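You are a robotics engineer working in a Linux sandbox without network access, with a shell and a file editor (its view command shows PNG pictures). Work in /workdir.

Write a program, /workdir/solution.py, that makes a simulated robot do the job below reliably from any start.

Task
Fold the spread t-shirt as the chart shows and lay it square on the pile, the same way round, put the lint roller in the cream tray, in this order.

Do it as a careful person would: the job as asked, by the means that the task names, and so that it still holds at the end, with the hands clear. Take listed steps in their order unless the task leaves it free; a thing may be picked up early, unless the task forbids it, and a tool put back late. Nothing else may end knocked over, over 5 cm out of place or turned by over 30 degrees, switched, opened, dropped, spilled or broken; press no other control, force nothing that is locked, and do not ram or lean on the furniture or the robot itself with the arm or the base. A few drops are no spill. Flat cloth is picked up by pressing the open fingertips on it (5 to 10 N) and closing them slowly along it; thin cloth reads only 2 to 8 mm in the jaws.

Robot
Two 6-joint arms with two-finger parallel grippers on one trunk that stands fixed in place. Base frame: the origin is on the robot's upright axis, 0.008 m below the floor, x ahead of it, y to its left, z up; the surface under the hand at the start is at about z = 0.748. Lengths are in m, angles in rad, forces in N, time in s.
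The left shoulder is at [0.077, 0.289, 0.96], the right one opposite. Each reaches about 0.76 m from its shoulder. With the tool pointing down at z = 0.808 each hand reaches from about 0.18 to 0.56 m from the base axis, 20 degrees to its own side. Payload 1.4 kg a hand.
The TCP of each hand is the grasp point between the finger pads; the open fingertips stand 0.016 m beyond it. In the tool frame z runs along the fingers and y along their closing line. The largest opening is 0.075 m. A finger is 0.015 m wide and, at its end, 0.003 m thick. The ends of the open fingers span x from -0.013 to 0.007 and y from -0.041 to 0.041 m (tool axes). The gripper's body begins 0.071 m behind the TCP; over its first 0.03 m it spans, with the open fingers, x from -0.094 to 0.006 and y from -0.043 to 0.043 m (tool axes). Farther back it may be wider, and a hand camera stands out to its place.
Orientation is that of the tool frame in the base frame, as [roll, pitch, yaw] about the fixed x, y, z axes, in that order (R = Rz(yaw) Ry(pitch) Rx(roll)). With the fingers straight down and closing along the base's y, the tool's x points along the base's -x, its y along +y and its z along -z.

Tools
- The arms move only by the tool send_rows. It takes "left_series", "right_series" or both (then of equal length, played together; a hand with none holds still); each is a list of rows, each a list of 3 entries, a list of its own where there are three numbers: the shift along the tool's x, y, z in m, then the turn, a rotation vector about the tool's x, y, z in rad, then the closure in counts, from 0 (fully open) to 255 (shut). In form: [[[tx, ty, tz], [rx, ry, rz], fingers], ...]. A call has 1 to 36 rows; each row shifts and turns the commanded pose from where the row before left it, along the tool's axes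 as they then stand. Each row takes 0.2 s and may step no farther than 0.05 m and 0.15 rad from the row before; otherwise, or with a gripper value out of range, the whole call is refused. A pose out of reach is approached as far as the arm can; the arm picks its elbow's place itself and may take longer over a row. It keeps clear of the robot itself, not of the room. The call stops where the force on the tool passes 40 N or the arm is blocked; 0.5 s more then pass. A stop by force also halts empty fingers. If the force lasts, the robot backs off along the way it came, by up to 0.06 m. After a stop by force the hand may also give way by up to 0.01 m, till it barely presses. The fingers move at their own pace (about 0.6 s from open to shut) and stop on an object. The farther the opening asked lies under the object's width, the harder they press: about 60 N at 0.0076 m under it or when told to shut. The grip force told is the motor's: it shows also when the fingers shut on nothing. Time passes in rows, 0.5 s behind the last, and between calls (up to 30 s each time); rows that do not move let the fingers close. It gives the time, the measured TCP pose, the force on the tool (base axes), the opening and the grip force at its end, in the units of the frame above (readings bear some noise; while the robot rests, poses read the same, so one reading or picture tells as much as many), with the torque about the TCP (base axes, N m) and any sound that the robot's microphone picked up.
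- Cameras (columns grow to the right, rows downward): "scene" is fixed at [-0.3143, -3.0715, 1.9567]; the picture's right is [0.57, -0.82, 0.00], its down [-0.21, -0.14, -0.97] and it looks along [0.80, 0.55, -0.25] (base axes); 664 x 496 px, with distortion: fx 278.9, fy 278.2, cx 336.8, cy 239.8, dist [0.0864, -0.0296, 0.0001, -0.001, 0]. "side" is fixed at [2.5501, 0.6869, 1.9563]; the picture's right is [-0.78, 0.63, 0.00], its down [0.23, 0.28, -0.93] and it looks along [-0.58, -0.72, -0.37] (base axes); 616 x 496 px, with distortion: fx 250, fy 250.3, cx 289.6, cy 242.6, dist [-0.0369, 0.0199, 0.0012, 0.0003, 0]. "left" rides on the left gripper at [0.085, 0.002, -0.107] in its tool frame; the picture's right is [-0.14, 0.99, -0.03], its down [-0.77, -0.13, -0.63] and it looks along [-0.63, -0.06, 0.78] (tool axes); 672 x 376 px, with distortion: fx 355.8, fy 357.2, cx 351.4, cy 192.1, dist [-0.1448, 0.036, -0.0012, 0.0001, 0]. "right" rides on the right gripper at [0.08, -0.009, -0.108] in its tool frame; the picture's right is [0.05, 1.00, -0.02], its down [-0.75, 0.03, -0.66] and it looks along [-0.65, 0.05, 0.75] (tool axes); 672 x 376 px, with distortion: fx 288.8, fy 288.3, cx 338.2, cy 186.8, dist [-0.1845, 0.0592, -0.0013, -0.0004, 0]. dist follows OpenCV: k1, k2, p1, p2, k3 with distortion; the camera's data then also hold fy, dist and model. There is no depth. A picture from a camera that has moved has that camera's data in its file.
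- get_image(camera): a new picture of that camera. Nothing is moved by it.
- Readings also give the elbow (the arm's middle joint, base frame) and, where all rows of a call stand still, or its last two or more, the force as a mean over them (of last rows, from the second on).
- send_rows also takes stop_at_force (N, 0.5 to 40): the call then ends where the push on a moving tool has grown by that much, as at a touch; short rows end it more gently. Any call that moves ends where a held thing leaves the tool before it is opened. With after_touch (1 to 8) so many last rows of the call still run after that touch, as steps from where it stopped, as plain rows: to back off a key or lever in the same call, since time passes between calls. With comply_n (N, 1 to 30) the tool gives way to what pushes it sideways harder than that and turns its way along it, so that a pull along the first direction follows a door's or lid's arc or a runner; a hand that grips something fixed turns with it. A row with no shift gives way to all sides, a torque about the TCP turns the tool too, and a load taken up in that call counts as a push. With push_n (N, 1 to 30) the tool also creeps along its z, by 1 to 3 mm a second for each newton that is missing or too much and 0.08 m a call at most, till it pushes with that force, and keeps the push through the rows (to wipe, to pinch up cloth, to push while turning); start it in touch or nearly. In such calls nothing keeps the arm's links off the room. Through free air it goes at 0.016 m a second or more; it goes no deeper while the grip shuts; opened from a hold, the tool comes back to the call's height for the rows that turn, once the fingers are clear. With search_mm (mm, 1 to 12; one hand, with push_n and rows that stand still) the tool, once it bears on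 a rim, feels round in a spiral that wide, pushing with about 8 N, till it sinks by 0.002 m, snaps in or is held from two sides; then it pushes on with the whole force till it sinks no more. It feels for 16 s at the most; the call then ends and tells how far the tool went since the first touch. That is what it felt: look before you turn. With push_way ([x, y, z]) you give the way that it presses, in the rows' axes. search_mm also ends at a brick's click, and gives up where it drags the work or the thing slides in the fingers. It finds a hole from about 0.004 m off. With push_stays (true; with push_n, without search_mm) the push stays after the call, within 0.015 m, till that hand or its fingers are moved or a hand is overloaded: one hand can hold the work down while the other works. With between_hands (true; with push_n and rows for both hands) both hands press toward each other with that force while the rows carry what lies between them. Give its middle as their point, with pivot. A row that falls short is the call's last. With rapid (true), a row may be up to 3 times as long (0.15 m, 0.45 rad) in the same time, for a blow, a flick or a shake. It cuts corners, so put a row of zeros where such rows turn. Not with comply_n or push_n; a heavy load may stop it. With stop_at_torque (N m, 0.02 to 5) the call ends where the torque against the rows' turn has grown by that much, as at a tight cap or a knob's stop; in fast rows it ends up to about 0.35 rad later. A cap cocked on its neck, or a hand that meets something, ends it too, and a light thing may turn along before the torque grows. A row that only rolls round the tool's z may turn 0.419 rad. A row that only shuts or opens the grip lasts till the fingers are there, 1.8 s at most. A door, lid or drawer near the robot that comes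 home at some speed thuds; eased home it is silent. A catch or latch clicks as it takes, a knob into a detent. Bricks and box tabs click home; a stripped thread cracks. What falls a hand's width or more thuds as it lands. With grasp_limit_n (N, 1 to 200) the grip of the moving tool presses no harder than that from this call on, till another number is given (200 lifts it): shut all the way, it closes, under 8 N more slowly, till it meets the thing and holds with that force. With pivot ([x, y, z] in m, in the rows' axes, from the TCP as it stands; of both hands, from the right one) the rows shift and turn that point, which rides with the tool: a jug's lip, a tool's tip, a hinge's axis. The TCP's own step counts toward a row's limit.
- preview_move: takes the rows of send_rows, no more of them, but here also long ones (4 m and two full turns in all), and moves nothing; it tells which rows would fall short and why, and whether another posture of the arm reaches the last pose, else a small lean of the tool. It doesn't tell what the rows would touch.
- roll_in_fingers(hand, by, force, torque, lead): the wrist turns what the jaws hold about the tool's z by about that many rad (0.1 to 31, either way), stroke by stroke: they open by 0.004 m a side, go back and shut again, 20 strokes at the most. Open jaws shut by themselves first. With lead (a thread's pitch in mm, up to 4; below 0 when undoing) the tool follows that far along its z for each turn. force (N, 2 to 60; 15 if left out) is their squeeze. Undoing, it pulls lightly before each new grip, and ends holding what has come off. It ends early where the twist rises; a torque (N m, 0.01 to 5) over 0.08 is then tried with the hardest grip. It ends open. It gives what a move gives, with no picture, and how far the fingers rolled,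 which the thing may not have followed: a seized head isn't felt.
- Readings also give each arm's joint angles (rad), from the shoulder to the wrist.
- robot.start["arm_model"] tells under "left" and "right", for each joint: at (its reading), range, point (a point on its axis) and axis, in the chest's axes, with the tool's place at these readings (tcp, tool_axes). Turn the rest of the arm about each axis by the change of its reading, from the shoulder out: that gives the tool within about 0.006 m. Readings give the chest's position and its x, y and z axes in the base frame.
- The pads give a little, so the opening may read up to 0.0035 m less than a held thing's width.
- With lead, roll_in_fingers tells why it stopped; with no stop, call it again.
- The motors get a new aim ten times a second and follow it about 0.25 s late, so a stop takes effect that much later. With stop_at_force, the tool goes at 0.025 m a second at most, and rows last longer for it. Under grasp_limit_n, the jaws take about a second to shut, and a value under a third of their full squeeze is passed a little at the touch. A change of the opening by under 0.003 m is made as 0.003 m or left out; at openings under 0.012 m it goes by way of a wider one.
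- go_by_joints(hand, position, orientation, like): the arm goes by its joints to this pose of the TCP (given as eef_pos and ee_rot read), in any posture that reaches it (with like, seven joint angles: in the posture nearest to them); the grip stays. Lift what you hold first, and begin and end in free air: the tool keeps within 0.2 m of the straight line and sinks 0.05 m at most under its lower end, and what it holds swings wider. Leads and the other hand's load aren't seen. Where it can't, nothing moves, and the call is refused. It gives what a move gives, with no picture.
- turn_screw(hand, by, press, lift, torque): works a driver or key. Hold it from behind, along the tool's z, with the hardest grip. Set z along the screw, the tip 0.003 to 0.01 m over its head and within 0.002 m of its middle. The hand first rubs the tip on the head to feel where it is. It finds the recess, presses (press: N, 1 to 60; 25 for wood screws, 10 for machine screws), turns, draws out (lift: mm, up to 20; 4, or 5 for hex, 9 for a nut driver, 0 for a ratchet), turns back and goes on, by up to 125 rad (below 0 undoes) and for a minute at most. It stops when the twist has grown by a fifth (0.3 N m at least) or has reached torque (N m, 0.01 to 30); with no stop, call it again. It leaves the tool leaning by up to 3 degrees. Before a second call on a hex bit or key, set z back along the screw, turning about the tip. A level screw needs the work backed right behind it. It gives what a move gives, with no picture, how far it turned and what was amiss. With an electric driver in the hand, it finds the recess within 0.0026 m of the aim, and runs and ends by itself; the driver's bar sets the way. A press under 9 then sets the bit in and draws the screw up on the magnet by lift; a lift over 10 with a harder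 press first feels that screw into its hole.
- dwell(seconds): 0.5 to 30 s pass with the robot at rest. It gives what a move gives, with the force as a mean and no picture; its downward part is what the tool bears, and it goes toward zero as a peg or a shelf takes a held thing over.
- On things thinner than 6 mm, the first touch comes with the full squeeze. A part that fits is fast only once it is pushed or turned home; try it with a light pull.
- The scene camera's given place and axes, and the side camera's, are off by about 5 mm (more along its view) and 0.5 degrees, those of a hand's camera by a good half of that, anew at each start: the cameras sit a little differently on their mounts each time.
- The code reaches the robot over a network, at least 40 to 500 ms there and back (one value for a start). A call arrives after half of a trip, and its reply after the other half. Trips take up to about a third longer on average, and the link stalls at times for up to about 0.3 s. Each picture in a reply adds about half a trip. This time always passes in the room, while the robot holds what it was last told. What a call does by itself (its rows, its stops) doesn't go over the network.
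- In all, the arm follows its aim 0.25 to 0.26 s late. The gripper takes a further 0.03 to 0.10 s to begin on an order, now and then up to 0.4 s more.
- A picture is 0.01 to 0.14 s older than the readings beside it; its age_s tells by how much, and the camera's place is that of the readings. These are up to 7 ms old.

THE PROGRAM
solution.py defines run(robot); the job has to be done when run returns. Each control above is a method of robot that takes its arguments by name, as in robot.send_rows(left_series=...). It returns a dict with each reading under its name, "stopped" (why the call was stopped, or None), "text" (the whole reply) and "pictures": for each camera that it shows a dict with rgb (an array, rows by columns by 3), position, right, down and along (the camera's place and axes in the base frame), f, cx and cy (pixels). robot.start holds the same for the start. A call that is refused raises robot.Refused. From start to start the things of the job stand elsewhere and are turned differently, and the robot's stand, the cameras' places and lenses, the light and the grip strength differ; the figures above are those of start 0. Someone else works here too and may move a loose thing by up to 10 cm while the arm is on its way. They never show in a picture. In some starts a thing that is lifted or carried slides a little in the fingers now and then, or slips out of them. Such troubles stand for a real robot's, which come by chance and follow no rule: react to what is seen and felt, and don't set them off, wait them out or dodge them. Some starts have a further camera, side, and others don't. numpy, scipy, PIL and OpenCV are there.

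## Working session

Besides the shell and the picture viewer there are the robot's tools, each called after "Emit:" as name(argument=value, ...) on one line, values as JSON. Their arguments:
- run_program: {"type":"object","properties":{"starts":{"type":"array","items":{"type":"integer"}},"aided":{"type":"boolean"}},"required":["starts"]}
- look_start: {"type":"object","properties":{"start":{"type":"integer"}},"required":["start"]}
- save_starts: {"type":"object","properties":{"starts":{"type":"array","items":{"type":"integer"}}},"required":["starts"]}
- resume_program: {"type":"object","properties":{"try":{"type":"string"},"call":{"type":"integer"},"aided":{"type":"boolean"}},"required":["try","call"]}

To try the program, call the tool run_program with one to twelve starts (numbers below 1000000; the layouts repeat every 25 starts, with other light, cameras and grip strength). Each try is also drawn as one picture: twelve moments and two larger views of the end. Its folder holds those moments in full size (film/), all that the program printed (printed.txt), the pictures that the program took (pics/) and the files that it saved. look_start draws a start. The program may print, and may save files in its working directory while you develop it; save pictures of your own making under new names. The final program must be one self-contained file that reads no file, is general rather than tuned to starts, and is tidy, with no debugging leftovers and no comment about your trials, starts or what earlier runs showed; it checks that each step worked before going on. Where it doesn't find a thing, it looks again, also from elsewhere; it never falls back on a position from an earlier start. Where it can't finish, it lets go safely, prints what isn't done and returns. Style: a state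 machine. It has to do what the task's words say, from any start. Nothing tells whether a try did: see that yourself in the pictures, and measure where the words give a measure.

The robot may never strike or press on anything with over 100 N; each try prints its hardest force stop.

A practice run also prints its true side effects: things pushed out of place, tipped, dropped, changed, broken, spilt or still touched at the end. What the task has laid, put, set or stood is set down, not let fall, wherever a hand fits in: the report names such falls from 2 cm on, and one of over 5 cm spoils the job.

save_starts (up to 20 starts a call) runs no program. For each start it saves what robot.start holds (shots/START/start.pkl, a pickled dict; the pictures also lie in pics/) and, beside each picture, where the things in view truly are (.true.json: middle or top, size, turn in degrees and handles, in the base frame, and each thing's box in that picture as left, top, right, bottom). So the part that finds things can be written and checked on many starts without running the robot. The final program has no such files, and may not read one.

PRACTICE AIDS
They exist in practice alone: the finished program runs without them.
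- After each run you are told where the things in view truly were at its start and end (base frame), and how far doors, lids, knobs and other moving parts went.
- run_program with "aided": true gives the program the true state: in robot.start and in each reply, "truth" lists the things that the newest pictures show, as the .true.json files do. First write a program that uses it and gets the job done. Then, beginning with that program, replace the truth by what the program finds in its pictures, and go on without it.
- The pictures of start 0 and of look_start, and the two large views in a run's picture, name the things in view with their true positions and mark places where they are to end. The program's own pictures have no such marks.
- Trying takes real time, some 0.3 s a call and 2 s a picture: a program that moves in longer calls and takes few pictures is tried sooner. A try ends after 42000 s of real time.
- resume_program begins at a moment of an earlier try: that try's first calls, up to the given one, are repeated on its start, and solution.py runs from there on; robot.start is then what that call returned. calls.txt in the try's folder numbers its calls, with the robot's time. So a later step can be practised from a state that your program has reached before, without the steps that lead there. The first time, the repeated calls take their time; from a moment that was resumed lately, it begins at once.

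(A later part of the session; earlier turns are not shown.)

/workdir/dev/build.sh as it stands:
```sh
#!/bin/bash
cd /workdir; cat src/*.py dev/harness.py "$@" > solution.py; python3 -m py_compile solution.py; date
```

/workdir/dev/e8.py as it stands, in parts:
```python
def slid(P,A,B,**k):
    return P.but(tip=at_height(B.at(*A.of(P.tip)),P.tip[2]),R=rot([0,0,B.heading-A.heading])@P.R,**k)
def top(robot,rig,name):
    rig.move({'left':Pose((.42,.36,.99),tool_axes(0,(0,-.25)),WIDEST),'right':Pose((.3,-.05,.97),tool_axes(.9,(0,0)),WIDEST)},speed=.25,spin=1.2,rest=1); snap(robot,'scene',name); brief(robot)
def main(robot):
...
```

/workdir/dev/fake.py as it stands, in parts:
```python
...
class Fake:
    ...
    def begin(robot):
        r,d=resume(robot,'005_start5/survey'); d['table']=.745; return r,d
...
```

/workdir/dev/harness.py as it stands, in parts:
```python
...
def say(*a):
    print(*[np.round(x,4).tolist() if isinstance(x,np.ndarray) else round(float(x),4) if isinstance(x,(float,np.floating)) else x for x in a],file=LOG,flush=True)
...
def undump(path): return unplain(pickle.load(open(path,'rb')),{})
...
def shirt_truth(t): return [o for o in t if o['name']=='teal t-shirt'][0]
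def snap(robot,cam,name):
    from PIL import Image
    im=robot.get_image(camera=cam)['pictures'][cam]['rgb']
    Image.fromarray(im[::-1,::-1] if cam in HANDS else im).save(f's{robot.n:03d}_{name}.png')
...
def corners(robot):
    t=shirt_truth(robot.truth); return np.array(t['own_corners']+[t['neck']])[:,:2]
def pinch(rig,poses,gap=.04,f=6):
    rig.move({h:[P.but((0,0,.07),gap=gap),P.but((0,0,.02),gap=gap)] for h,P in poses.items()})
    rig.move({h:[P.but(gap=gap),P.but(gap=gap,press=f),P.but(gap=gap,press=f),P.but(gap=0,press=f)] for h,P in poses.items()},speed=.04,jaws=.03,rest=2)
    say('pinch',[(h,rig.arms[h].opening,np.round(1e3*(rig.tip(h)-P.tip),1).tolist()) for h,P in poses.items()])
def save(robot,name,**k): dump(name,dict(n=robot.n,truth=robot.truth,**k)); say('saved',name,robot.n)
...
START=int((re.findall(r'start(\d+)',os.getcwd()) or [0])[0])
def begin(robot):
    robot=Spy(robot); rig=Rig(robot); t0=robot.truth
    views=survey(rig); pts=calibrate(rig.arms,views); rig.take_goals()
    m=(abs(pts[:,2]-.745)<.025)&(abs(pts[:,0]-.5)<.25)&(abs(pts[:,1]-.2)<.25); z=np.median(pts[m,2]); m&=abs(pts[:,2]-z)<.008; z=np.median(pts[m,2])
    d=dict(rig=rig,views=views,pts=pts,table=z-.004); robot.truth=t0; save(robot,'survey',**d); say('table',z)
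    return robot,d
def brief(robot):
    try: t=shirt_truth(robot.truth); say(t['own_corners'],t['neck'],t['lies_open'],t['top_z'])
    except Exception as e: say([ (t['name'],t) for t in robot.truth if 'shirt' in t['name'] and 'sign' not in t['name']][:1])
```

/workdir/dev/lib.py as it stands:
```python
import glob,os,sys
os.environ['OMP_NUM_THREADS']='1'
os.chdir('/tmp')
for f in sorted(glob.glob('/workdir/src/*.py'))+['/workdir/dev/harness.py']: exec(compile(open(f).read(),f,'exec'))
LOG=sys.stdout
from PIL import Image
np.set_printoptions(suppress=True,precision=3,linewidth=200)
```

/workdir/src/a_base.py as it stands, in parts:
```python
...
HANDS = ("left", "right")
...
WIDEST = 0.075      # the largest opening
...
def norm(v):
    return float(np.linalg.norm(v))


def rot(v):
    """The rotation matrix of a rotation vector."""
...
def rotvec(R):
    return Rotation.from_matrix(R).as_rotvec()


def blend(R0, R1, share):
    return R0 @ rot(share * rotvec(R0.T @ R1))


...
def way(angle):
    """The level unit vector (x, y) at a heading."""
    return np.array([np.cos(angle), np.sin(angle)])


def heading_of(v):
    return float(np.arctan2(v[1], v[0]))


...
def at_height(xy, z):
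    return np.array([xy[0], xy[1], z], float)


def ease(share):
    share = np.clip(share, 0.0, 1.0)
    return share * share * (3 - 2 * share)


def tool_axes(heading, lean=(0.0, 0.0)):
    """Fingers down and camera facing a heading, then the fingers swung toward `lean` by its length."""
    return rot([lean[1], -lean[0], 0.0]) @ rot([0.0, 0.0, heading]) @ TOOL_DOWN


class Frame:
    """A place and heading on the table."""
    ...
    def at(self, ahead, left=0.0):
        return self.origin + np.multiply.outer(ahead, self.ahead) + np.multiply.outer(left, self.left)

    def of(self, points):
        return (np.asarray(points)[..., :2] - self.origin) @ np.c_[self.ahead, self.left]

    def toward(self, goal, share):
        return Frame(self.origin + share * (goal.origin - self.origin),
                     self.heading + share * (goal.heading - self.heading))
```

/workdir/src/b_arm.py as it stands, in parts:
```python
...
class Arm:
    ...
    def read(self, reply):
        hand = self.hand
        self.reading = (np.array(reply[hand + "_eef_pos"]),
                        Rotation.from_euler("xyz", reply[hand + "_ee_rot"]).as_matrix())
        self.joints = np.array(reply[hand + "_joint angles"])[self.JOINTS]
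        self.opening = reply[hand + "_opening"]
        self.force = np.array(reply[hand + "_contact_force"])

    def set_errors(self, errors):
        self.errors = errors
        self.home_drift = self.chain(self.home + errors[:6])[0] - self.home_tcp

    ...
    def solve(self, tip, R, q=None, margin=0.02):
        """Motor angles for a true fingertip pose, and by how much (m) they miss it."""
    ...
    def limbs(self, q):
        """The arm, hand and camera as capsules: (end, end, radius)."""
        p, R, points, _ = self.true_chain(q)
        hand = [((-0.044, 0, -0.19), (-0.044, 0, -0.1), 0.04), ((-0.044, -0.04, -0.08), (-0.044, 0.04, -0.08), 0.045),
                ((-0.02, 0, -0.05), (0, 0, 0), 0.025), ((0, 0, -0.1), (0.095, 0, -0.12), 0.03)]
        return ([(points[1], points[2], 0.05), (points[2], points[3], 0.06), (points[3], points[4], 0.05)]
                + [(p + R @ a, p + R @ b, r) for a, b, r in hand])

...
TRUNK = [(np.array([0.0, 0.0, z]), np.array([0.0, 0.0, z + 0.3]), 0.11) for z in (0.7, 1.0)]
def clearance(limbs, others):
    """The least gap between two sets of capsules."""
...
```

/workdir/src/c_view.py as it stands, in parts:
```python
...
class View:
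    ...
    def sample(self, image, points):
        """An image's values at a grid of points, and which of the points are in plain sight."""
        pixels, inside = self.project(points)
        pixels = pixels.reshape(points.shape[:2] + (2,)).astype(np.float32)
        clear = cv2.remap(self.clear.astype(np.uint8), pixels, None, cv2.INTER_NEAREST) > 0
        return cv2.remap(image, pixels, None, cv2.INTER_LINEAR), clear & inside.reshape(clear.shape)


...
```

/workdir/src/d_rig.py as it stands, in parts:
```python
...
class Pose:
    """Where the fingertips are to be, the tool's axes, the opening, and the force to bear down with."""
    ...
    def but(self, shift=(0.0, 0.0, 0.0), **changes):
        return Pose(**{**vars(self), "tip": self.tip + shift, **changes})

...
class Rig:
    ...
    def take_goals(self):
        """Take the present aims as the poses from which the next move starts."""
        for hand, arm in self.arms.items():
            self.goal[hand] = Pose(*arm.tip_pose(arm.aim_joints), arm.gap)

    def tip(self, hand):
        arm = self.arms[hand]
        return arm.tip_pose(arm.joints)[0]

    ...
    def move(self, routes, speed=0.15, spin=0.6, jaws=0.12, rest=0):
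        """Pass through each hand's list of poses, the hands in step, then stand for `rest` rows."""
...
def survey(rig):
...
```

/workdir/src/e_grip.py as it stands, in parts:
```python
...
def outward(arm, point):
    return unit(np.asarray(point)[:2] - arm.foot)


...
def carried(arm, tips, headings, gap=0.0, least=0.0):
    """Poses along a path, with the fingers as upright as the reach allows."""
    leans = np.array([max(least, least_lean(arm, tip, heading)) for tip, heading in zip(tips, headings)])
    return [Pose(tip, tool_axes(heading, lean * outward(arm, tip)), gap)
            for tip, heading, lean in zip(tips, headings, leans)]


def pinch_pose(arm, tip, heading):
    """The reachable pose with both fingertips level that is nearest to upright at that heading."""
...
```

View /tmp/a.png

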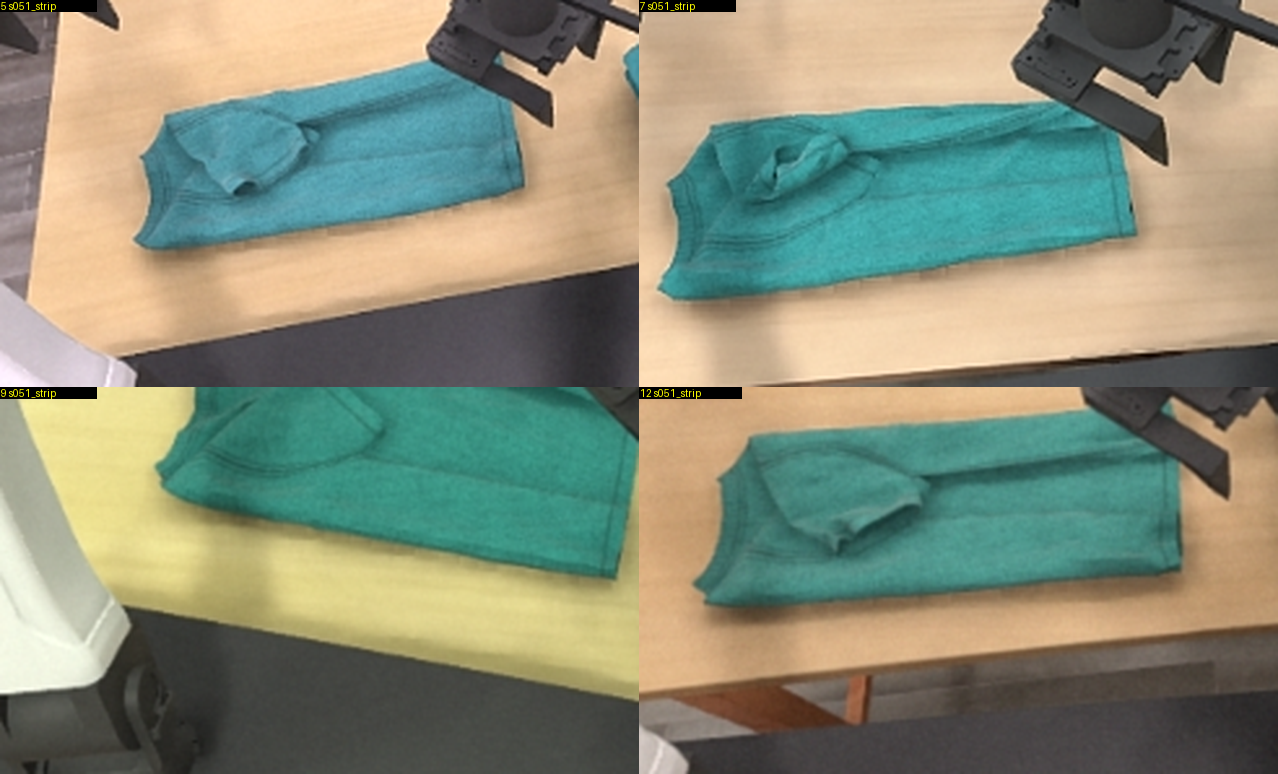

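```bash
cd /workdir/dev && cat > t7.py <<'E'
from lib import *
out=[]
for run in ('014_start5','014_start9'):
    d=undump(f'/workdir/runs/{run}/survey.pkl'); t=shirt_truth(d['truth']); C=np.array(t['own_corners']+[t['neck']])[:,:2]
    A=Frame(C[:2].mean(0),heading_of(C[4]-C[:2].mean(0)))
    a,l=np.meshgrid(np.arange(.48,-.03,-.001),np.arange(.3,-.3,-.001),indexing='ij')
    P=np.dstack([A.at(a,l),np.full(a.shape,d['table']+.005)])
    st=[]
    for v in d['views']:
        im,ok=v.sample(v.rgb,P); im=im.astype(np.float32); im[~ok]=np.nan; st.append(im)
    im=np.nan_to_num(np.nanmedian(st,0)).astype(np.uint8)
    m=((im[...,1].astype(int)-im[...,0])>15).astype(np.uint8); m[:,-30:]=0
    c=max(cv2.findContours(m,cv2.RETR_EXTERNAL,cv2.CHAIN_APPROX_NONE)[0],key=cv2.contourArea); c=cv2.approxPolyDP(c,2.5,True)[:,0]
    print([(480-int(y),300-int(x)) for x,y in c])
    for p in A.of(C): cv2.circle(im,(round(300-p[1]*1e3),round(480-p[0]*1e3)),2,(255,0,0),-1)
    out.append(im)
Image.fromarray(np.hstack(out)).save('/tmp/a.png')
E
python3 t7.py 2>&1 | grep -v Warn
```

```text
[(330, -262), (345, -243), (351, -226), (368, -204), (372, -189), (386, -171), (394, -139), (428, -58), (420, -34), (423, -11), (420, -8), (423, -6), (419, 10), (426, 34), (423, 47), (426, 55), (391, 137), (389, 150), (337, 245), (326, 252), (243, 199), (244, 185), (250, 173), (244, 165), (158, 163), (0, 167), (-3, -164), (15, -165), (16, -169), (65, -169), (65, -172), (72, -169), (102, -170), (100, -165), (119, -164), (244, -165), (249, -176), (241, -196), (243, -204), (270, -221), (276, -232), (323, -263)]
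[(334, 247), (327, 251), (319, 249), (241, 199), (238, 190), (248, 169), (246, 161), (70, 158), (4, 161), (-5, 158), (-8, 136), (-5, 117), (-8, -177), (24, -177), (27, -172), (43, -172), (46, -176), (74, -172), (75, -176), (83, -176), (83, -172), (244, -171), (247, -176), (239, -198), (239, -207), (244, -213), (323, -263), (332, -260), (343, -248), (350, -228), (368, -207), (371, -194), (387, -170), (393, -144), (406, -120), (411, -99), (429, -67), (429, -58), (421, -45), (423, -9), (420, 8), (425, 18), (422, 26), (425, 33), (428, 32), (434, 52), (421, 70), (375, 183)]
```

View /tmp/a.png

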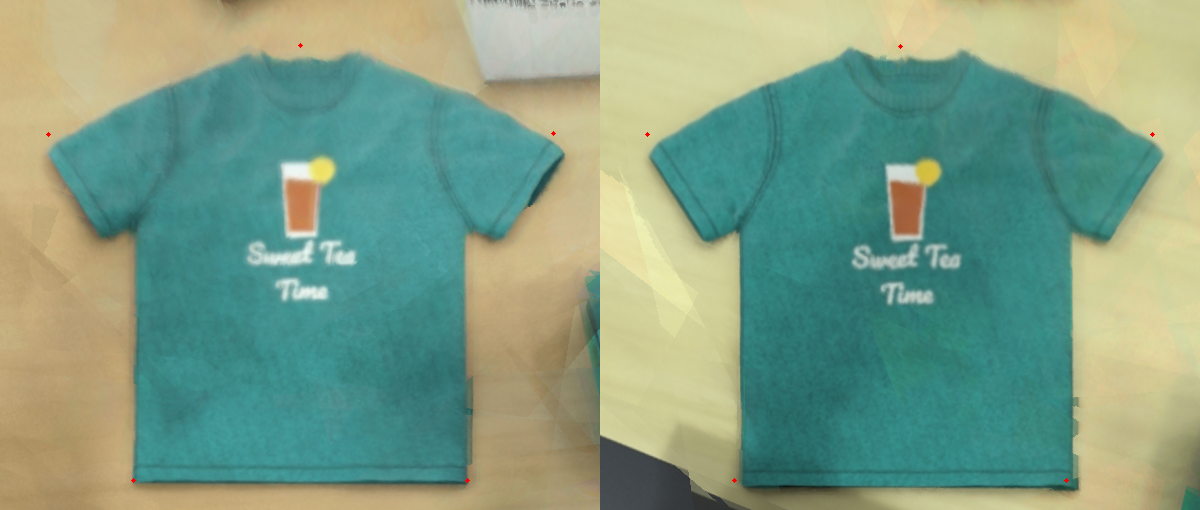

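```bash
cd /workdir/dev && cat > t8.py <<'E'
from lib import *
import matplotlib; matplotlib.use('Agg'); import matplotlib.pyplot as plt
E
python3 t8.py 2>&1 | tail -1; cat > t8.py <<'E'
from lib import *
out=[]
for run in ('013_start1','014_start5','014_start7','014_start9','013_start10','014_start12'):
    d=undump(f'/workdir/runs/{run}/survey.pkl'); t=shirt_truth(d['truth']); z0=np.mean(np.array(t['own_corners'])[:,2])-.002
    x,y=np.meshgrid(np.arange(.95,.1,-.0025),np.arange(.65,-.65,-.0025),indexing='ij'); P=np.dstack([x,y,np.full(x.shape,z0)])
    st=[]
    for v in d['views']:
        im,ok=v.sample(v.rgb,P); im=im.astype(np.float32); im[~ok]=np.nan; st.append(im)
    im=(np.nan_to_num(np.nanmedian(st,0))*.5).astype(np.uint8)
    cm=cv2.applyColorMap(np.arange(256,dtype=np.uint8),cv2.COLORMAP_JET).reshape(-1,3)[:,::-1]
    for p in d['pts']:
        if abs(p[2]-z0)<.02: cv2.circle(im,(round((.65-p[1])/.0025),round((.95-p[0])/.0025)),2,cm[int(np.clip(128+(p[2]-z0)*1e4,0,255))].tolist(),-1)
    for p in t['own_corners']+[t['neck']]: cv2.drawMarker(im,(round((.65-p[1])/.0025),round((.95-p[0])/.0025)),(255,255,255),0,7)
    out.append(im); print(run,z0,d['table'],len(d['pts']))
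Image.fromarray(np.vstack([np.hstack(out[:3]),np.hstack(out[3:])])).save('/tmp/a.png')
E
python3 -W ignore t8.py
```

```text
ModuleNotFoundError: No module named 'matplotlib'
013_start1 0.7455 0.7437486409316245 409
014_start5 0.74675 0.7452764815140595 523
014_start7 0.7495 0.75145704628159 465
014_start9 0.7415 0.7423207247833437 625
013_start10 0.74275 0.743881356899571 425
014_start12 0.7444999999999999 0.7436234412164262 489
```

View /tmp/a.png

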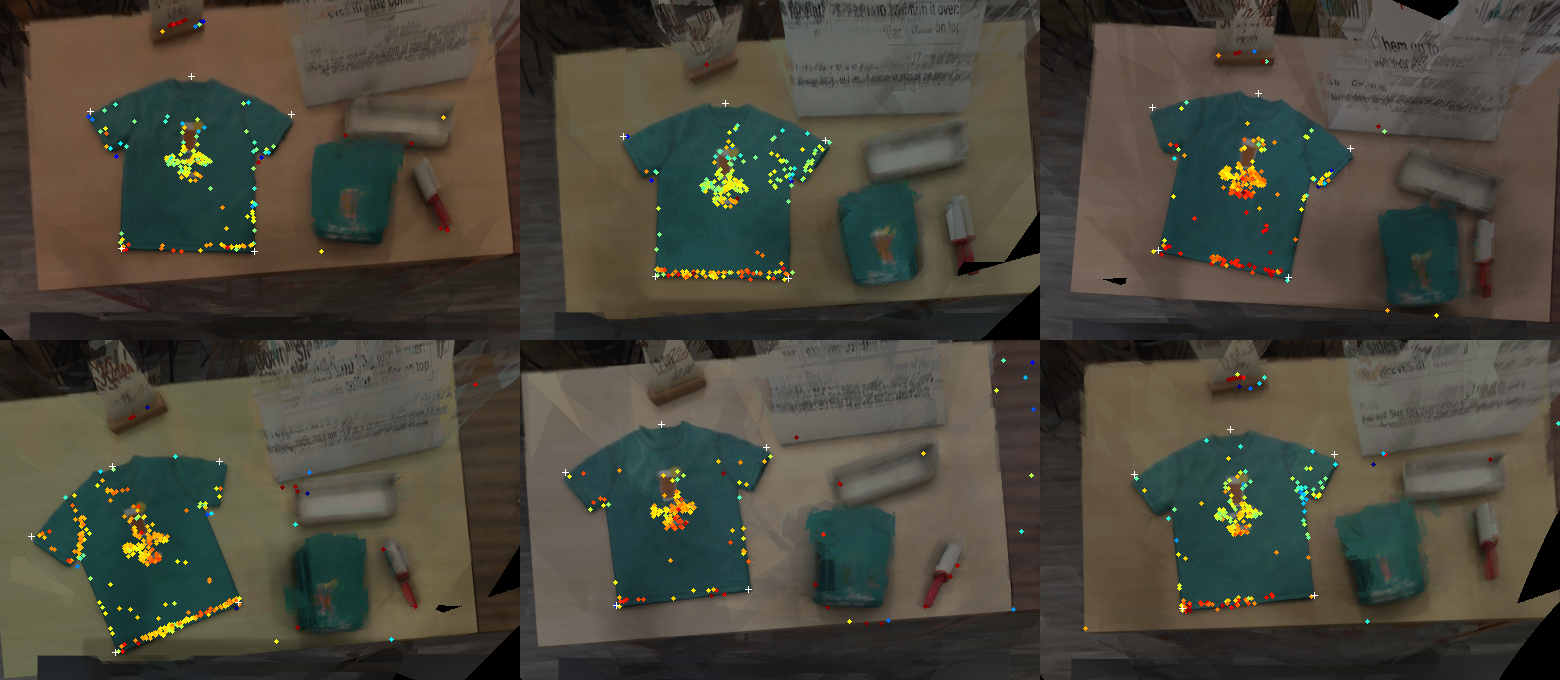

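```bash
cd /workdir && cat >> src/c_view.py <<'E'
def level(arms, views, points, flat):
    """Tip the arms' common frame until the `flat` points lie level; return all points and that level."""
    centre = np.median(flat, 0)
    d = flat - centre
    slope_x, slope_y, rise = least_squares(lambda k: np.r_[d[:, :2] @ k[:2] + k[2] - d[:, 2], 0.1 * k[:2]],
                                           np.zeros(3), loss="cauchy", f_scale=0.0015).x
    turn = rot([-slope_y, slope_x, 0.0])
    for arm in arms.values():
        errors, anchor = arm.errors.copy(), arm.home_tcp - arm.home_drift - centre
        errors[6:9], errors[9:12] = rotvec(turn @ rot(errors[6:9])), turn @ (anchor + errors[9:12]) - anchor
        arm.set_errors(errors)
    for view in views:
        view.p, view.R = turn @ (view.p - centre) + centre, turn @ view.R
    return (points - centre) @ turn.T + centre, centre[2] + rise


E
python3 - <<'E'
s=open('dev/harness.py').read()
s=s.replace("z=np.median(pts[m,2])\n    d=dict","pts,z=level(rig.arms,views,pts,pts[m]); rig.take_goals()\n    d=dict")
s+='''
def slid(P,A,B,**k):
    return P.but(tip=at_height(B.at(*A.of(P.tip)),P.tip[2]),R=rot([0,0,B.heading-A.heading])@P.R,**k)
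'''
open('dev/harness.py','w').write(s)
s=open('src/b_arm.py').read()
s=s.replace("((-0.044, -0.04, -0.08), (-0.044, 0.04, -0.08), 0.045)","((-0.044, -0.02, -0.085), (-0.044, 0.02, -0.085), 0.048)")
open('src/b_arm.py','w').write(s)
E
cd dev; cat > t9.py <<'E'
from lib import *
d=undump('/workdir/runs/014_start5/survey.pkl'); L,R=d['rig'].arms['left'],d['rig'].arms['right']; T=.745
def sol(a,tip,Rm):
    seed = np.array([0.0, 0.7, 1.5, 0.6, 1.57, 0.0]); seed[0] = heading_of(outward(a, tip)) * np.sign(a.axes[0, 2])
    q,m=a.solve(np.array(tip),Rm,seed,.07); return q,m
def ck(name,tl,hl,ll,tr,hr,lr):
    ql,ml=sol(L,tl,tool_axes(np.radians(hl),np.radians(ll))); qr,mr=sol(R,tr,tool_axes(np.radians(hr),np.radians(lr)))
    print(name,'miss %.3f %.3f elbow %.2f %.2f clear %.3f trunk %.3f %.3f'%(ml,mr,ql[2],qr[2],clearance(L.limbs(ql),R.limbs(qr)),clearance(L.limbs(ql),TRUNK),clearance(R.limbs(qr),TRUNK)))
if __name__=='__main__':
  for f in (10,20,30): ck('pinch',(.29,.03,T),-90,(10,-f),(.46,.03,T),90,(-8,20))
  for f in (30,45,60): ck('drag',(.29,-.14,T+.136),-90,(0,-f),(.46,-.14,T+.136),90,(-8,20))
  for f in (10,30): ck('mid',(.29,0,T+.2),-90,(10,-f),(.46,0,T+.2),90,(-8,20))
  for y in (.2,.22,.24):
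    for l in ((0,45),(15,35),(25,30),(20,45)): ck(f'end {y} {l}',(.29,y,T+.04),-90,(10,-30),(.46,y,T+.04),90,l)
E
python3 t9.py
```

```text
pinch miss 0.000 0.003 elbow 2.08 0.23 clear 0.000 trunk 0.050 0.103
pinch miss 0.000 0.003 elbow 2.25 0.23 clear 0.025 trunk 0.062 0.103
pinch miss 0.000 0.003 elbow 2.40 0.23 clear 0.053 trunk 0.075 0.103
drag miss 0.000 0.003 elbow 1.38 0.95 clear 0.002 trunk 0.033 0.133
drag miss 0.000 0.003 elbow 1.75 0.95 clear 0.049 trunk 0.045 0.133
drag miss 0.000 0.003 elbow 2.04 0.95 clear 0.059 trunk 0.056 0.133
mid miss 0.000 0.020 elbow 1.53 0.60 clear -0.019 trunk 0.040 0.109
mid miss 0.000 0.020 elbow 1.90 0.60 clear 0.040 trunk 0.063 0.109
end 0.2 (0, 45) miss 0.000 0.005 elbow 2.66 0.35 clear 0.059 trunk 0.135 0.078
end 0.2 (15, 35) miss 0.000 0.000 elbow 2.66 0.44 clear 0.031 trunk 0.135 0.060
end 0.2 (25, 30) miss 0.000 0.000 elbow 2.66 0.67 clear 0.013 trunk 0.135 0.045
end 0.2 (20, 45) miss 0.000 0.000 elbow 2.66 1.07 clear 0.029 trunk 0.135 0.060
end 0.22 (0, 45) miss 0.000 0.015 elbow 2.66 0.10 clear 0.055 trunk 0.137 0.073
end 0.22 (15, 35) miss 0.000 0.007 elbow 2.66 0.10 clear 0.027 trunk 0.137 0.055
end 0.22 (25, 30) miss 0.000 0.001 elbow 2.66 0.23 clear 0.013 trunk 0.137 0.043
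end 0.22 (20, 45) miss 0.000 0.000 elbow 2.66 0.92 clear 0.029 trunk 0.137 0.057
end 0.24 (0, 45) miss 0.000 0.022 elbow 2.65 0.15 clear 0.053 trunk 0.139 0.068
end 0.24 (15, 35) miss 0.000 0.018 elbow 2.65 0.10 clear 0.024 trunk 0.139 0.050
end 0.24 (25, 30) miss 0.000 0.013 elbow 2.65 0.10 clear 0.008 trunk 0.139 0.037
end 0.24 (20, 45) miss 0.000 0.000 elbow 2.65 0.72 clear 0.029 trunk 0.139 0.053
```

```bash
cd /workdir && cat > dev/e9.py <<'E'
def PZ(x,y,z,h,lx=0,ly=0,gap=None,press=0): return Pose((x,y,z),tool_axes(np.radians(h),np.radians((lx,ly))),gap,press)
def top(robot,rig,name):
    rig.move({'left':PZ(.33,.42,.98,-40,5,-5,WIDEST),'right':PZ(.33,-.2,1.0,50,8,5,WIDEST)},speed=.3,spin=1.4); snap(robot,'scene',name); brief(robot)
def main(robot):
    robot,d=begin(robot); rig=d['rig']; table=d['table']
    pile=[t for t in robot.truth if t['name'].startswith('folded')]; pile=max(pile,key=lambda t:t['top_z']); say(pile['corners'])
    L,Rr=rig.arms['left'],rig.arms['right']; W=.11
    C=corners(robot); A=Frame(C[:2].mean(0),heading_of(C[4]-C[:2].mean(0))); h=A.heading
    PR,hr=pinch_pose(Rr,at_height(A.at(.018,-W),table),h)
    P,hp=pinch_pose(L,at_height(A.at(.25,.1),table),h); P.gap=.05
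    rig.move({'left':P.but((0,0,.05)),'right':PR.but((0,0,.08),gap=.032)},speed=.25)
    pinch(rig,{'right':PR},gap=.032)
    rig.move({'left':[P,P.but(press=4),P.but(press=4)],'right':PR.but((0,0,.008),gap=0)},speed=.06)
    B=Frame((0,0),np.radians(30)); B=Frame(np.array([.27,.08])-B.at(.018,-W),B.heading)
    ss=np.linspace(.2,1,5)
    rig.move({k:[slid(rig.goal[k],A,A.toward(B,s)) for s in ss] for k in HANDS},speed=.11)
    hr+=B.heading-h; h=B.heading; PR=rig.goal['right']
    G=rig.goal['left']; rig.move({'left':[G.but(press=0),G.but((0,0,.05),press=0)]})
    PL,hl=pinch_pose(L,at_height(B.at(.408,-W-.012),table),h)
    pinch(rig,{'left':PL},gap=.032)
    span=norm((PL.tip-PR.tip)[:2])
    h1=np.pi/2; H0=PR.tip; H1=np.array([.45,.03,table+.38]); 
    def both(keys):
        TL=[];TR=[];HL=[];HR=[]
        for H,hh,w in keys:
            TR.append(H); TL.append(H+at_height(way(hh),0)*span); HL.append(hh+w*(hl-h)); HR.append(hh+w*(hr-h))
        return {'left':carried(L,TL,HL),'right':carried(Rr,TR,HR)}
    def key(s):
        H=H0+(H1-H0)*np.array([ease(s*1.3-.3),ease(s*1.3-.3),min(1,s*1.4)]); return H,h+(1.35-h)*ease(s*1.15-.1),1-s
    rig.move({'left':PL.but((0,0,.01),gap=0),'right':PR.but((0,0,.002),gap=0)})
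    K=lambda x,z,hh=h1:(np.array([x,.03,table+z]),hh,0)
    rig.move(both([key(s) for s in np.linspace(.1,1,10)]+[K(.52,.38,1.35),K(.59,.38,1.35)]),rest=1)
    rig.move(both([K(.57,.27),K(.46,.16),K(.36,.06),K(.32,.025),K(.28,.015)]),speed=.14)
    rig.move({k:[G.but(gap=.035),G.but((-.015,0,.01),gap=.035),G.but((-.015,0,.07),gap=.035)] for k,G in rig.goal.items()},speed=.12)
    snap(robot,'scene','free'); brief(robot)
    save(robot,'laid',rig=rig,table=table,pile=pile)
    C=corners(robot); xf=.27+.19+.005
    if START==0: C=np.array([[.53,.012],[0,0],[0,0],[.61,.358]])
    PR,hr=pinch_pose(Rr,at_height(C[0]+(-.008,.016),table),h1); PL,hl=pinch_pose(L,at_height(C[3]+(-.024,-.026),table),h1-.4); say(hl,hr)
    rig.move({'left':PL.but((0,0,.08),gap=.034),'right':PR.but((0,0,.08),gap=.034)},speed=.25,spin=1.2)
    pinch(rig,{'left':PL,'right':PR},gap=.034)
    routes={}
    for k,P,hh in (('left',PL,hl),('right',PR,hr)):
        r=P.tip[0]-xf-.004; an=np.linspace(0,np.pi,9); a0=rig.arms[k]; E=tool_axes(hh+.6*(h1-hh),(.85,0))
        routes[k]=[Pose(P.tip+(-r*(1-np.cos(a)),0,.008+.014*a/np.pi+.65*r*np.sin(a)),blend(P.R,E,a/np.pi),0) for a in an]
    rig.move(routes,speed=.12,rest=1)
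    rig.move({k:[G.but(gap=.025),G.but((-.03,0,.008),gap=.025),G.but((-.04,0,.07),gap=.025)] for k,G in rig.goal.items()},speed=.1)
    top(robot,rig,'strip'); save(robot,'strip',rig=rig,table=table,pile=pile)
    C=corners(robot) if START else np.array([[.4,.01],[.33,.01],[0,0],[0,0],[.365,.44]]); y0=C[:2,1].mean(); x0,x1=.27,.46; T=table
    if START in (10,15):
        P=PZ(.365,y0+.008,T,0); rig.move({'left':P.but((0,0,.08),gap=.04),'right':PZ(.3,-.35,1,20)},speed=.25,spin=1.2); pinch(rig,{'left':P},gap=.04)
        rig.move({'left':[PZ(.365,y0+.215-.205*np.cos(a),T+.01+.025*a/np.pi+.15*np.sin(a),0,0,-50*a/np.pi,0) for a in np.linspace(0,np.pi,11)]},speed=.12,rest=1)
        G=rig.goal['left']; rig.move({'left':[G.but(gap=.03),G.but((0,.03,.01),gap=.03),G.but((0,.04,.08),gap=.03)]},speed=.1); yc=y0+.44-.115
    else:
        PL=PZ(x0+.012,y0+.018,T,-90,5,-25); PR=PZ(x1-.012,y0+.018,T,90,0,20)
        rig.move({'left':PL.but((0,0,.1),gap=.04),'right':PR.but((0,0,.1),gap=.04)},speed=.25,spin=1.2); pinch(rig,{'left':PL,'right':PR},gap=.04); snap(robot,'scene','hem')
        xl,xr=x0+.018,x1-.018
        keys=[(y0+.018,.012,-25,0,20),(-.02,.1,-35,3,20),(-.1,.13,-45,5,20),(-.165,.13,-50,5,20),(-.165,.13,-50,5,20),(-.1,.17,-45,8,22),(-.02,.18,-38,12,28),(.06,.16,-35,16,35),(.14,.11,-33,20,42),(.2,.045,-33,20,45)]
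        rig.move({'left':[PZ(xl,y,T+z,-90,5,f,0) for y,z,f,a,b in keys[:5]],'right':[PZ(xr,y,T+z,90,a,b,0) for y,z,f,a,b in keys[:5]]},speed=.12); snap(robot,'scene','drag'); brief(robot)
        dy=(corners(robot)[4,1] if START else .23)-.025-.2; dy=min(dy,.04)
        rig.move({'left':[PZ(xl,y+dy,T+z,-90,5,f,0) for y,z,f,a,b in keys[5:]],'right':[PZ(xr,y+dy,T+z,90,a,b,0) for y,z,f,a,b in keys[5:]]},speed=.12); snap(robot,'scene','over')
        rig.move({k:[G.but(gap=.035),G.but((0,0,.07),gap=.035)] for k,G in rig.goal.items()},speed=.1); yc=.225+dy-.11
    top(robot,rig,'half'); save(robot,'half',rig=rig,table=table,pile=pile)
    if START: yc=corners(robot)[4,1]-.108
    A=Frame((.365,yc),np.pi/2); B=Frame((.38,.1),np.radians(170))
    P=PZ(.365,yc,T+.004,-75,gap=.07); rig.move({'left':[P.but((0,0,.08)),P.but((0,0,.035))]},speed=.25,spin=1.2); rig.move({'left':[P,P.but(press=4),P.but(press=4)]},speed=.05)
    rig.move({'left':[slid(P,A,A.toward(B,s),press=4) for s in np.linspace(.1,1,10)]+[slid(P,A,B),slid(P,A,B).but((0,0,.07))]},speed=.1,spin=.6)
    top(robot,rig,'turned'); save(robot,'turned',rig=rig,table=table,pile=pile)
    P,hp=pinch_pose(Rr,at_height(B.at(-.105),T),np.radians(80)); rig.move({'right':P.but((0,0,.09),gap=.06)},speed=.25,spin=1.2); pinch(rig,{'right':P},gap=.06)
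    c=np.array(pile['centre'][:2]); F=Frame(c,0); zp=pile['top_z']
    tips=[P.tip+(0,0,.015),P.tip+(-.02,0,.1),P.tip+(-.08,0,.2),P.tip+(-.1,-.03,.31),at_height(F.at(.11),zp+.25)]
    rig.move({'right':carried(Rr,tips,[hp]*4+[np.pi/2])}); snap(robot,'scene','carry'); snap(robot,'left','carry2')
    rig.move({'right':[Pose(at_height(F.at(a),zp+z),tool_axes(np.pi/2,(l,0)),0) for a,z,l in((.11,.2,.4),(.03,.12,.4),(-.05,.05,.6),(-.085,.02,.8))]},speed=.1)
    G=rig.goal['right']; rig.move({'right':[G.but(gap=.035),G.but((-.04,0,.03),gap=.035),G.but((-.04,0,.08),gap=.035)]},speed=.1)
    rig.move({'right':PZ(.3,-.5,1.0,30,8,5,WIDEST)},speed=.3,spin=1.4); snap(robot,'scene','end'); snap(robot,'right','end2'); brief(robot)
E
(cd dev; python3 fake.py e9.py | awk '$1!="rows" || $4<0.04 || $NF>0.001' | cut -c1-150); dev/build.sh dev/e9.py
```

```text
[[0.43, -0.138, 0.802], [0.232, -0.197, 0.798], [0.255, -0.335, 0.797], [0.461, -0.323, 0.802]]
pinch [('right', 0.075, [-0.0, -0.0, 0.0])]
pinch [('left', 0.075, [-0.0, 0.0, 0.0])]
1.0835 1.2217
pinch [('left', 0.075, [-0.0, -0.0, 0.0]), ('right', 0.075, [-0.0, -0.0, 0.0])]
rows 8 clear 0.0861 [0.312, 0.332, 0.837] [0.376, 0.028, 0.837] end 0.0861 miss 0.003
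rows 9 clear 0.0219 [0.282, 0.028, 0.845] [0.448, 0.028, 0.845] end 0.0219 miss 0.0001
rows 3 clear 0.0269 [0.282, 0.028, 0.815] [0.448, 0.028, 0.815] end 0.0341 miss 0.0
rows 16 clear 0.0347 [0.282, 0.028, 0.7583] [0.448, 0.028, 0.7583] end 0.036 miss 0.0001
pinch [('left', 0.075, [-0.0, 0.0, 0.0]), ('right', 0.075, [-0.0, -0.0, 0.0])]
rows 16 clear 0.0227 [0.288, -0.06, 0.86] [0.442, -0.06, 0.86] end 0.0261 miss 0.0001
rows 20 clear 0.0063 [0.288, 0.145, 0.855] [0.442, 0.145, 0.855] end 0.0093 miss 0.0
rows 6 clear 0.0093 [0.288, 0.205, 0.86] [0.442, 0.205, 0.86] end 0.0093 miss 0.0
pinch [('right', 0.075, [-0.0, -0.0, 0.0])]
rows 5 clear 0.4531 [0.33, 0.42, 0.98] [0.2456, -0.296, 0.9256] end 0.518 miss 0.0025
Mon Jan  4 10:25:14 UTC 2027
```

```bash
cd /workdir && sed -i 's/T+z,-90,5,f,0)/T+z,-90,a+10,f,0)/g; s/T,-90,5,-25)/T,-90,10,-25)/' dev/e9.py; (cd dev; python3 fake.py e9.py | awk '$1=="rows" && ($4<0.04 || $NF>0.001)' | cut -c1-150); dev/build.sh dev/e9.py
```

```text
rows 8 clear 0.0861 [0.312, 0.332, 0.837] [0.376, 0.028, 0.837] end 0.0861 miss 0.003
rows 9 clear 0.0316 [0.282, 0.028, 0.845] [0.448, 0.028, 0.845] end 0.0316 miss 0.0001
rows 3 clear 0.0363 [0.282, 0.028, 0.815] [0.448, 0.028, 0.815] end 0.0438 miss 0.0
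rows 16 clear 0.037 [0.288, 0.0184, 0.7746] [0.442, 0.0184, 0.7746] end 0.0441 miss 0.0001
rows 5 clear 0.4531 [0.33, 0.42, 0.98] [0.2456, -0.296, 0.9256] end 0.518 miss 0.0025
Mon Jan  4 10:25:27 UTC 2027
```

Emit:
run_program(starts=[5,7,9,10,12,15], aided=true)

```text
start 5: the program ran to its end; ended at 105 s after 47 calls; force stops 0; side effects: shop tee is still touched; picture: runs/015_start5/film.png
truly, at the start (base frame, m): teal t-shirt middle [0.49, 0.142, 0.749], its own corners (two of the hem, then the upper outer ends) [[0.261, 0.313, 0.748], [0.255, -0.02, 0.749], [0.6, -0.113, 0.749], [0.609, 0.392, 0.749]], the middle of its top edge [0.693, 0.138, 0.748], 100% lying open; lint roller middle [0.351, -0.447, 0.766], turned -79.0 degrees; tee tray top [0.564, -0.332, 0.751], turned -77.0 degrees; folded teal t-shirt middle [0.357, -0.245, 0.796]; folded teal t-shirt middle [0.351, -0.245, 0.776]; folded teal t-shirt middle [0.358, -0.25, 0.756]; cream tray middle [0.564, -0.332, 0.762], turned -77.0 degrees
truly, at the end (base frame, m): teal t-shirt middle [0.373, 0.231, 0.755], its own corners (two of the hem, then the upper outer ends) [[0.453, 0.007, 0.763], [0.332, 0.007, 0.765], [0.426, 0.348, 0.757], [0.317, 0.332, 0.775]], the middle of its top edge [0.372, 0.43, 0.748], 53% lying open; lint roller middle [0.351, -0.447, 0.766], turned -79.0 degrees; tee tray top [0.564, -0.332, 0.751], turned -77.0 degrees; folded teal t-shirt middle [0.351, -0.245, 0.776]; folded teal t-shirt middle [0.357, -0.245, 0.796]; folded teal t-shirt middle [0.358, -0.25, 0.756]; cream tray middle [0.564, -0.332, 0.762], turned -77.0 degrees; t-shirt price sign middle [0.798, 0.177, 0.79], turned -67.0 degrees; folding chart middle [0.769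, -0.246, 0.879], turned -88.0 degrees

start 7: the program ran to its end; ended at 108 s after 47 calls; force stops 0; side effects: shop tee is still touched; picture: runs/015_start7/film.png
truly, at the start (base frame, m): teal t-shirt middle [0.518, 0.146, 0.751], its own corners (two of the hem, then the upper outer ends) [[0.326, 0.356, 0.751], [0.258, 0.03, 0.751], [0.579, -0.125, 0.752], [0.682, 0.369, 0.752]], the middle of its top edge [0.717, 0.104, 0.751], 100% lying open; lint roller middle [0.306, -0.452, 0.769], turned -91.0 degrees; tee tray top [0.497, -0.365, 0.753], turned -107.0 degrees; folded teal t-shirt middle [0.315, -0.295, 0.799]; folded teal t-shirt middle [0.309, -0.294, 0.778]; folded teal t-shirt middle [0.316, -0.299, 0.759]; cream tray middle [0.497, -0.365, 0.764], turned -107.0 degrees; folding chart middle [0.721, -0.283, 0.882], turned -94.0 degrees
truly, at the end (base frame, m): teal t-shirt middle [0.382, 0.223, 0.756], its own corners (two of the hem, then the upper outer ends) [[0.405, 0.004, 0.766], [0.363, -0.006, 0.759], [0.444, 0.341, 0.754], [0.332, 0.342, 0.77]], the middle of its top edge [0.383, 0.42, 0.751], 49% lying open; lint roller middle [0.306, -0.452, 0.769], turned -91.0 degrees; tee tray top [0.497, -0.365, 0.753], turned -107.0 degrees; folded teal t-shirt middle [0.309, -0.294, 0.778]; folded teal t-shirt middle [0.315, -0.295, 0.799]; folded teal t-shirt middle [0.316, -0.299, 0.759]; cream tray middle [0.497, -0.365, 0.764], turned -107.0 degrees; t-shirt price sign middle [0.828, 0.145, 0.792], turned -88.0 degrees; folding chart middle [0.721, -0.283, 0.882], turned -94.0 degrees

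start 9: the program ran to its end; ended at 165 s after 68 calls; force stops 0; side effects: none; picture: runs/015_start9/film.png
truly, at the start (base frame, m): teal t-shirt middle [0.447, 0.295, 0.743], its own corners (two of the hem, then the upper outer ends) [[0.17, 0.363, 0.743], [0.294, 0.054, 0.743], [0.647, 0.103, 0.744], [0.459, 0.572, 0.744]], the middle of its top edge [0.635, 0.37, 0.743], 100% lying open; lint roller middle [0.365, -0.348, 0.76], turned -66.0 degrees; tee tray top [0.541, -0.202, 0.745], turned -84.0 degrees; folded teal t-shirt middle [0.335, -0.158, 0.791]; folded teal t-shirt middle [0.33, -0.158, 0.771]; folded teal t-shirt middle [0.336, -0.163, 0.751]; cream tray middle [0.541, -0.202, 0.757], turned -84.0 degrees; folding chart middle [0.736, -0.218, 0.874], turned -77.0 degrees
truly, at the end (base frame, m): teal t-shirt middle [0.376, 0.106, 0.755], its own corners (two of the hem, then the upper outer ends) [[0.34, 0.141, 0.786], [0.244, 0.102, 0.765], [0.379, 0.164, 0.747], [0.367, 0.032, 0.759]], the middle of its top edge [0.291, 0.146, 0.743], 24% lying open; lint roller middle [0.365, -0.348, 0.76], turned -66.0 degrees; tee tray top [0.541, -0.202, 0.745], turned -84.0 degrees; folded teal t-shirt middle [0.335, -0.159, 0.791]; folded teal t-shirt middle [0.33, -0.158, 0.771]; folded teal t-shirt middle [0.336, -0.163, 0.751]; cream tray middle [0.541, -0.202, 0.757], turned -84.0 degrees

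start 10: the program ran to its end; ended at 169 s after 67 calls; force stops 0; side effects: none; picture: runs/015_start10/film.png
truly, at the start (base frame, m): teal t-shirt middle [0.538, 0.272, 0.745], its own corners (two of the hem, then the upper outer ends) [[0.287, 0.409, 0.744], [0.328, 0.079, 0.745], [0.682, 0.036, 0.745], [0.62, 0.537, 0.745]], the middle of its top edge [0.739, 0.297, 0.744], 100% lying open; lint roller middle [0.358, -0.396, 0.761], turned -115.0 degrees; tee tray top [0.603, -0.259, 0.746], turned -71.0 degrees; folded teal t-shirt middle [0.394, -0.17, 0.792]; folded teal t-shirt middle [0.388, -0.169, 0.772]; folded teal t-shirt middle [0.394, -0.175, 0.752]; cream tray middle [0.603, -0.259, 0.757], turned -71.0 degrees
truly, at the end (base frame, m): teal t-shirt middle [0.444, -0.165, 0.826], its own corners (two of the hem, then the upper outer ends) [[0.445, -0.05, 0.785], [0.394, -0.127, 0.804], [0.512, -0.162, 0.838], [0.488, -0.222, 0.8]], the middle of its top edge [0.554, -0.19, 0.796], 22% lying open; lint roller middle [0.358, -0.396, 0.761], turned -115.0 degrees; tee tray top [0.603, -0.259, 0.746], turned -71.0 degrees; small pepper jelly jar middle [0.392, -0.701, 0.772], turned -70.0 degrees; small fig jam jar middle [0.49, -0.707, 0.772], turned -27.0 degrees; folded teal t-shirt middle [0.394, -0.17, 0.791]; folded teal t-shirt middle [0.388, -0.169, 0.771]; folded teal t-shirt middle [0.394, -0.175, 0.752]

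start 12: the program ran to its end; ended at 203 s after 71 calls; force stops 0; side effects: none; picture: runs/015_start12/film.png
truly, at the start (base frame, m): teal t-shirt middle [0.527, 0.153, 0.746], its own corners (two of the hem, then the upper outer ends) [[0.279, 0.296, 0.746], [0.313, -0.036, 0.746], [0.666, -0.086, 0.747], [0.615, 0.416, 0.747]], the middle of its top edge [0.728, 0.174, 0.745], 100% lying open; lint roller middle [0.442, -0.466, 0.764], turned -83.0 degrees; tee tray top [0.608, -0.383, 0.748], turned -83.0 degrees; folded teal t-shirt middle [0.409, -0.207, 0.794]; folded teal t-shirt middle [0.404, -0.208, 0.773]; folded teal t-shirt middle [0.411, -0.212, 0.754]; small fig jam jar middle [0.431, -0.785, 0.773], turned -28.0 degrees; small pepper jelly jar middle [0.314, -0.851, 0.773], turned -114.0 degrees
truly, at the end (base frame, m): teal t-shirt middle [0.481, -0.224, 0.812], its own corners (two of the hem, then the upper outer ends) [[0.411, -0.109, 0.803], [0.453, -0.152, 0.807], [0.479, -0.239, 0.803], [0.578, -0.231, 0.746]], the middle of its top edge [0.516, -0.279, 0.787], 29% lying open; lint roller middle [0.442, -0.466, 0.764], turned -83.0 degrees; tee tray top [0.608, -0.383, 0.748], turned -83.0 degrees; folded teal t-shirt middle [0.409, -0.207, 0.792]; small fig jam jar middle [0.431, -0.785, 0.773], turned -28.0 degrees; folded teal t-shirt middle [0.403, -0.208, 0.773]; folded teal t-shirt middle [0.411, -0.212, 0.753]; cream tray middle [0.608, -0.383, 0.758], turned -83.0 degrees; small pepper jelly jar middle [0.314, -0.851, 0.773], turned -114.0 degrees

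start 15: the program ran to its end; ended at 165 s after 64 calls; force stops 1, the hardest at 61 N; side effects: none; picture: runs/015_start15/film.png
truly, at the start (base frame, m): teal t-shirt middle [0.474, 0.208, 0.747], its own corners (two of the hem, then the upper outer ends) [[0.238, 0.369, 0.746], [0.247, 0.036, 0.747], [0.595, -0.041, 0.747], [0.582, 0.464, 0.747]], the middle of its top edge [0.676, 0.214, 0.746], 100% lying open; lint roller middle [0.334, -0.424, 0.766], turned -77.0 degrees; tee tray top [0.517, -0.263, 0.748], turned -87.0 degrees; folded teal t-shirt middle [0.313, -0.245, 0.794]; folded teal t-shirt middle [0.308, -0.245, 0.774]; folded teal t-shirt middle [0.314, -0.25, 0.754]; cream tray middle [0.517, -0.263, 0.758], turned -87.0 degrees; folding chart middle [0.725, -0.288, 0.877], turned -85.0 degrees
truly, at the end (base frame, m): teal t-shirt middle [0.364, 0.117, 0.759], its own corners (two of the hem, then the upper outer ends) [[0.3, 0.174, 0.751], [0.239, 0.125, 0.746], [0.359, 0.169, 0.75], [0.339, 0.051, 0.756]], the middle of its top edge [0.27, 0.147, 0.746], 25% lying open; lint roller middle [0.334, -0.424, 0.766], turned -77.0 degrees; tee tray top [0.517, -0.263, 0.748], turned -87.0 degrees; folded teal t-shirt middle [0.313, -0.245, 0.794]; folded teal t-shirt middle [0.308, -0.245, 0.774]; folded teal t-shirt middle [0.314, -0.25, 0.754]; cream tray middle [0.517, -0.263, 0.758], turned -87.0 degrees
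```

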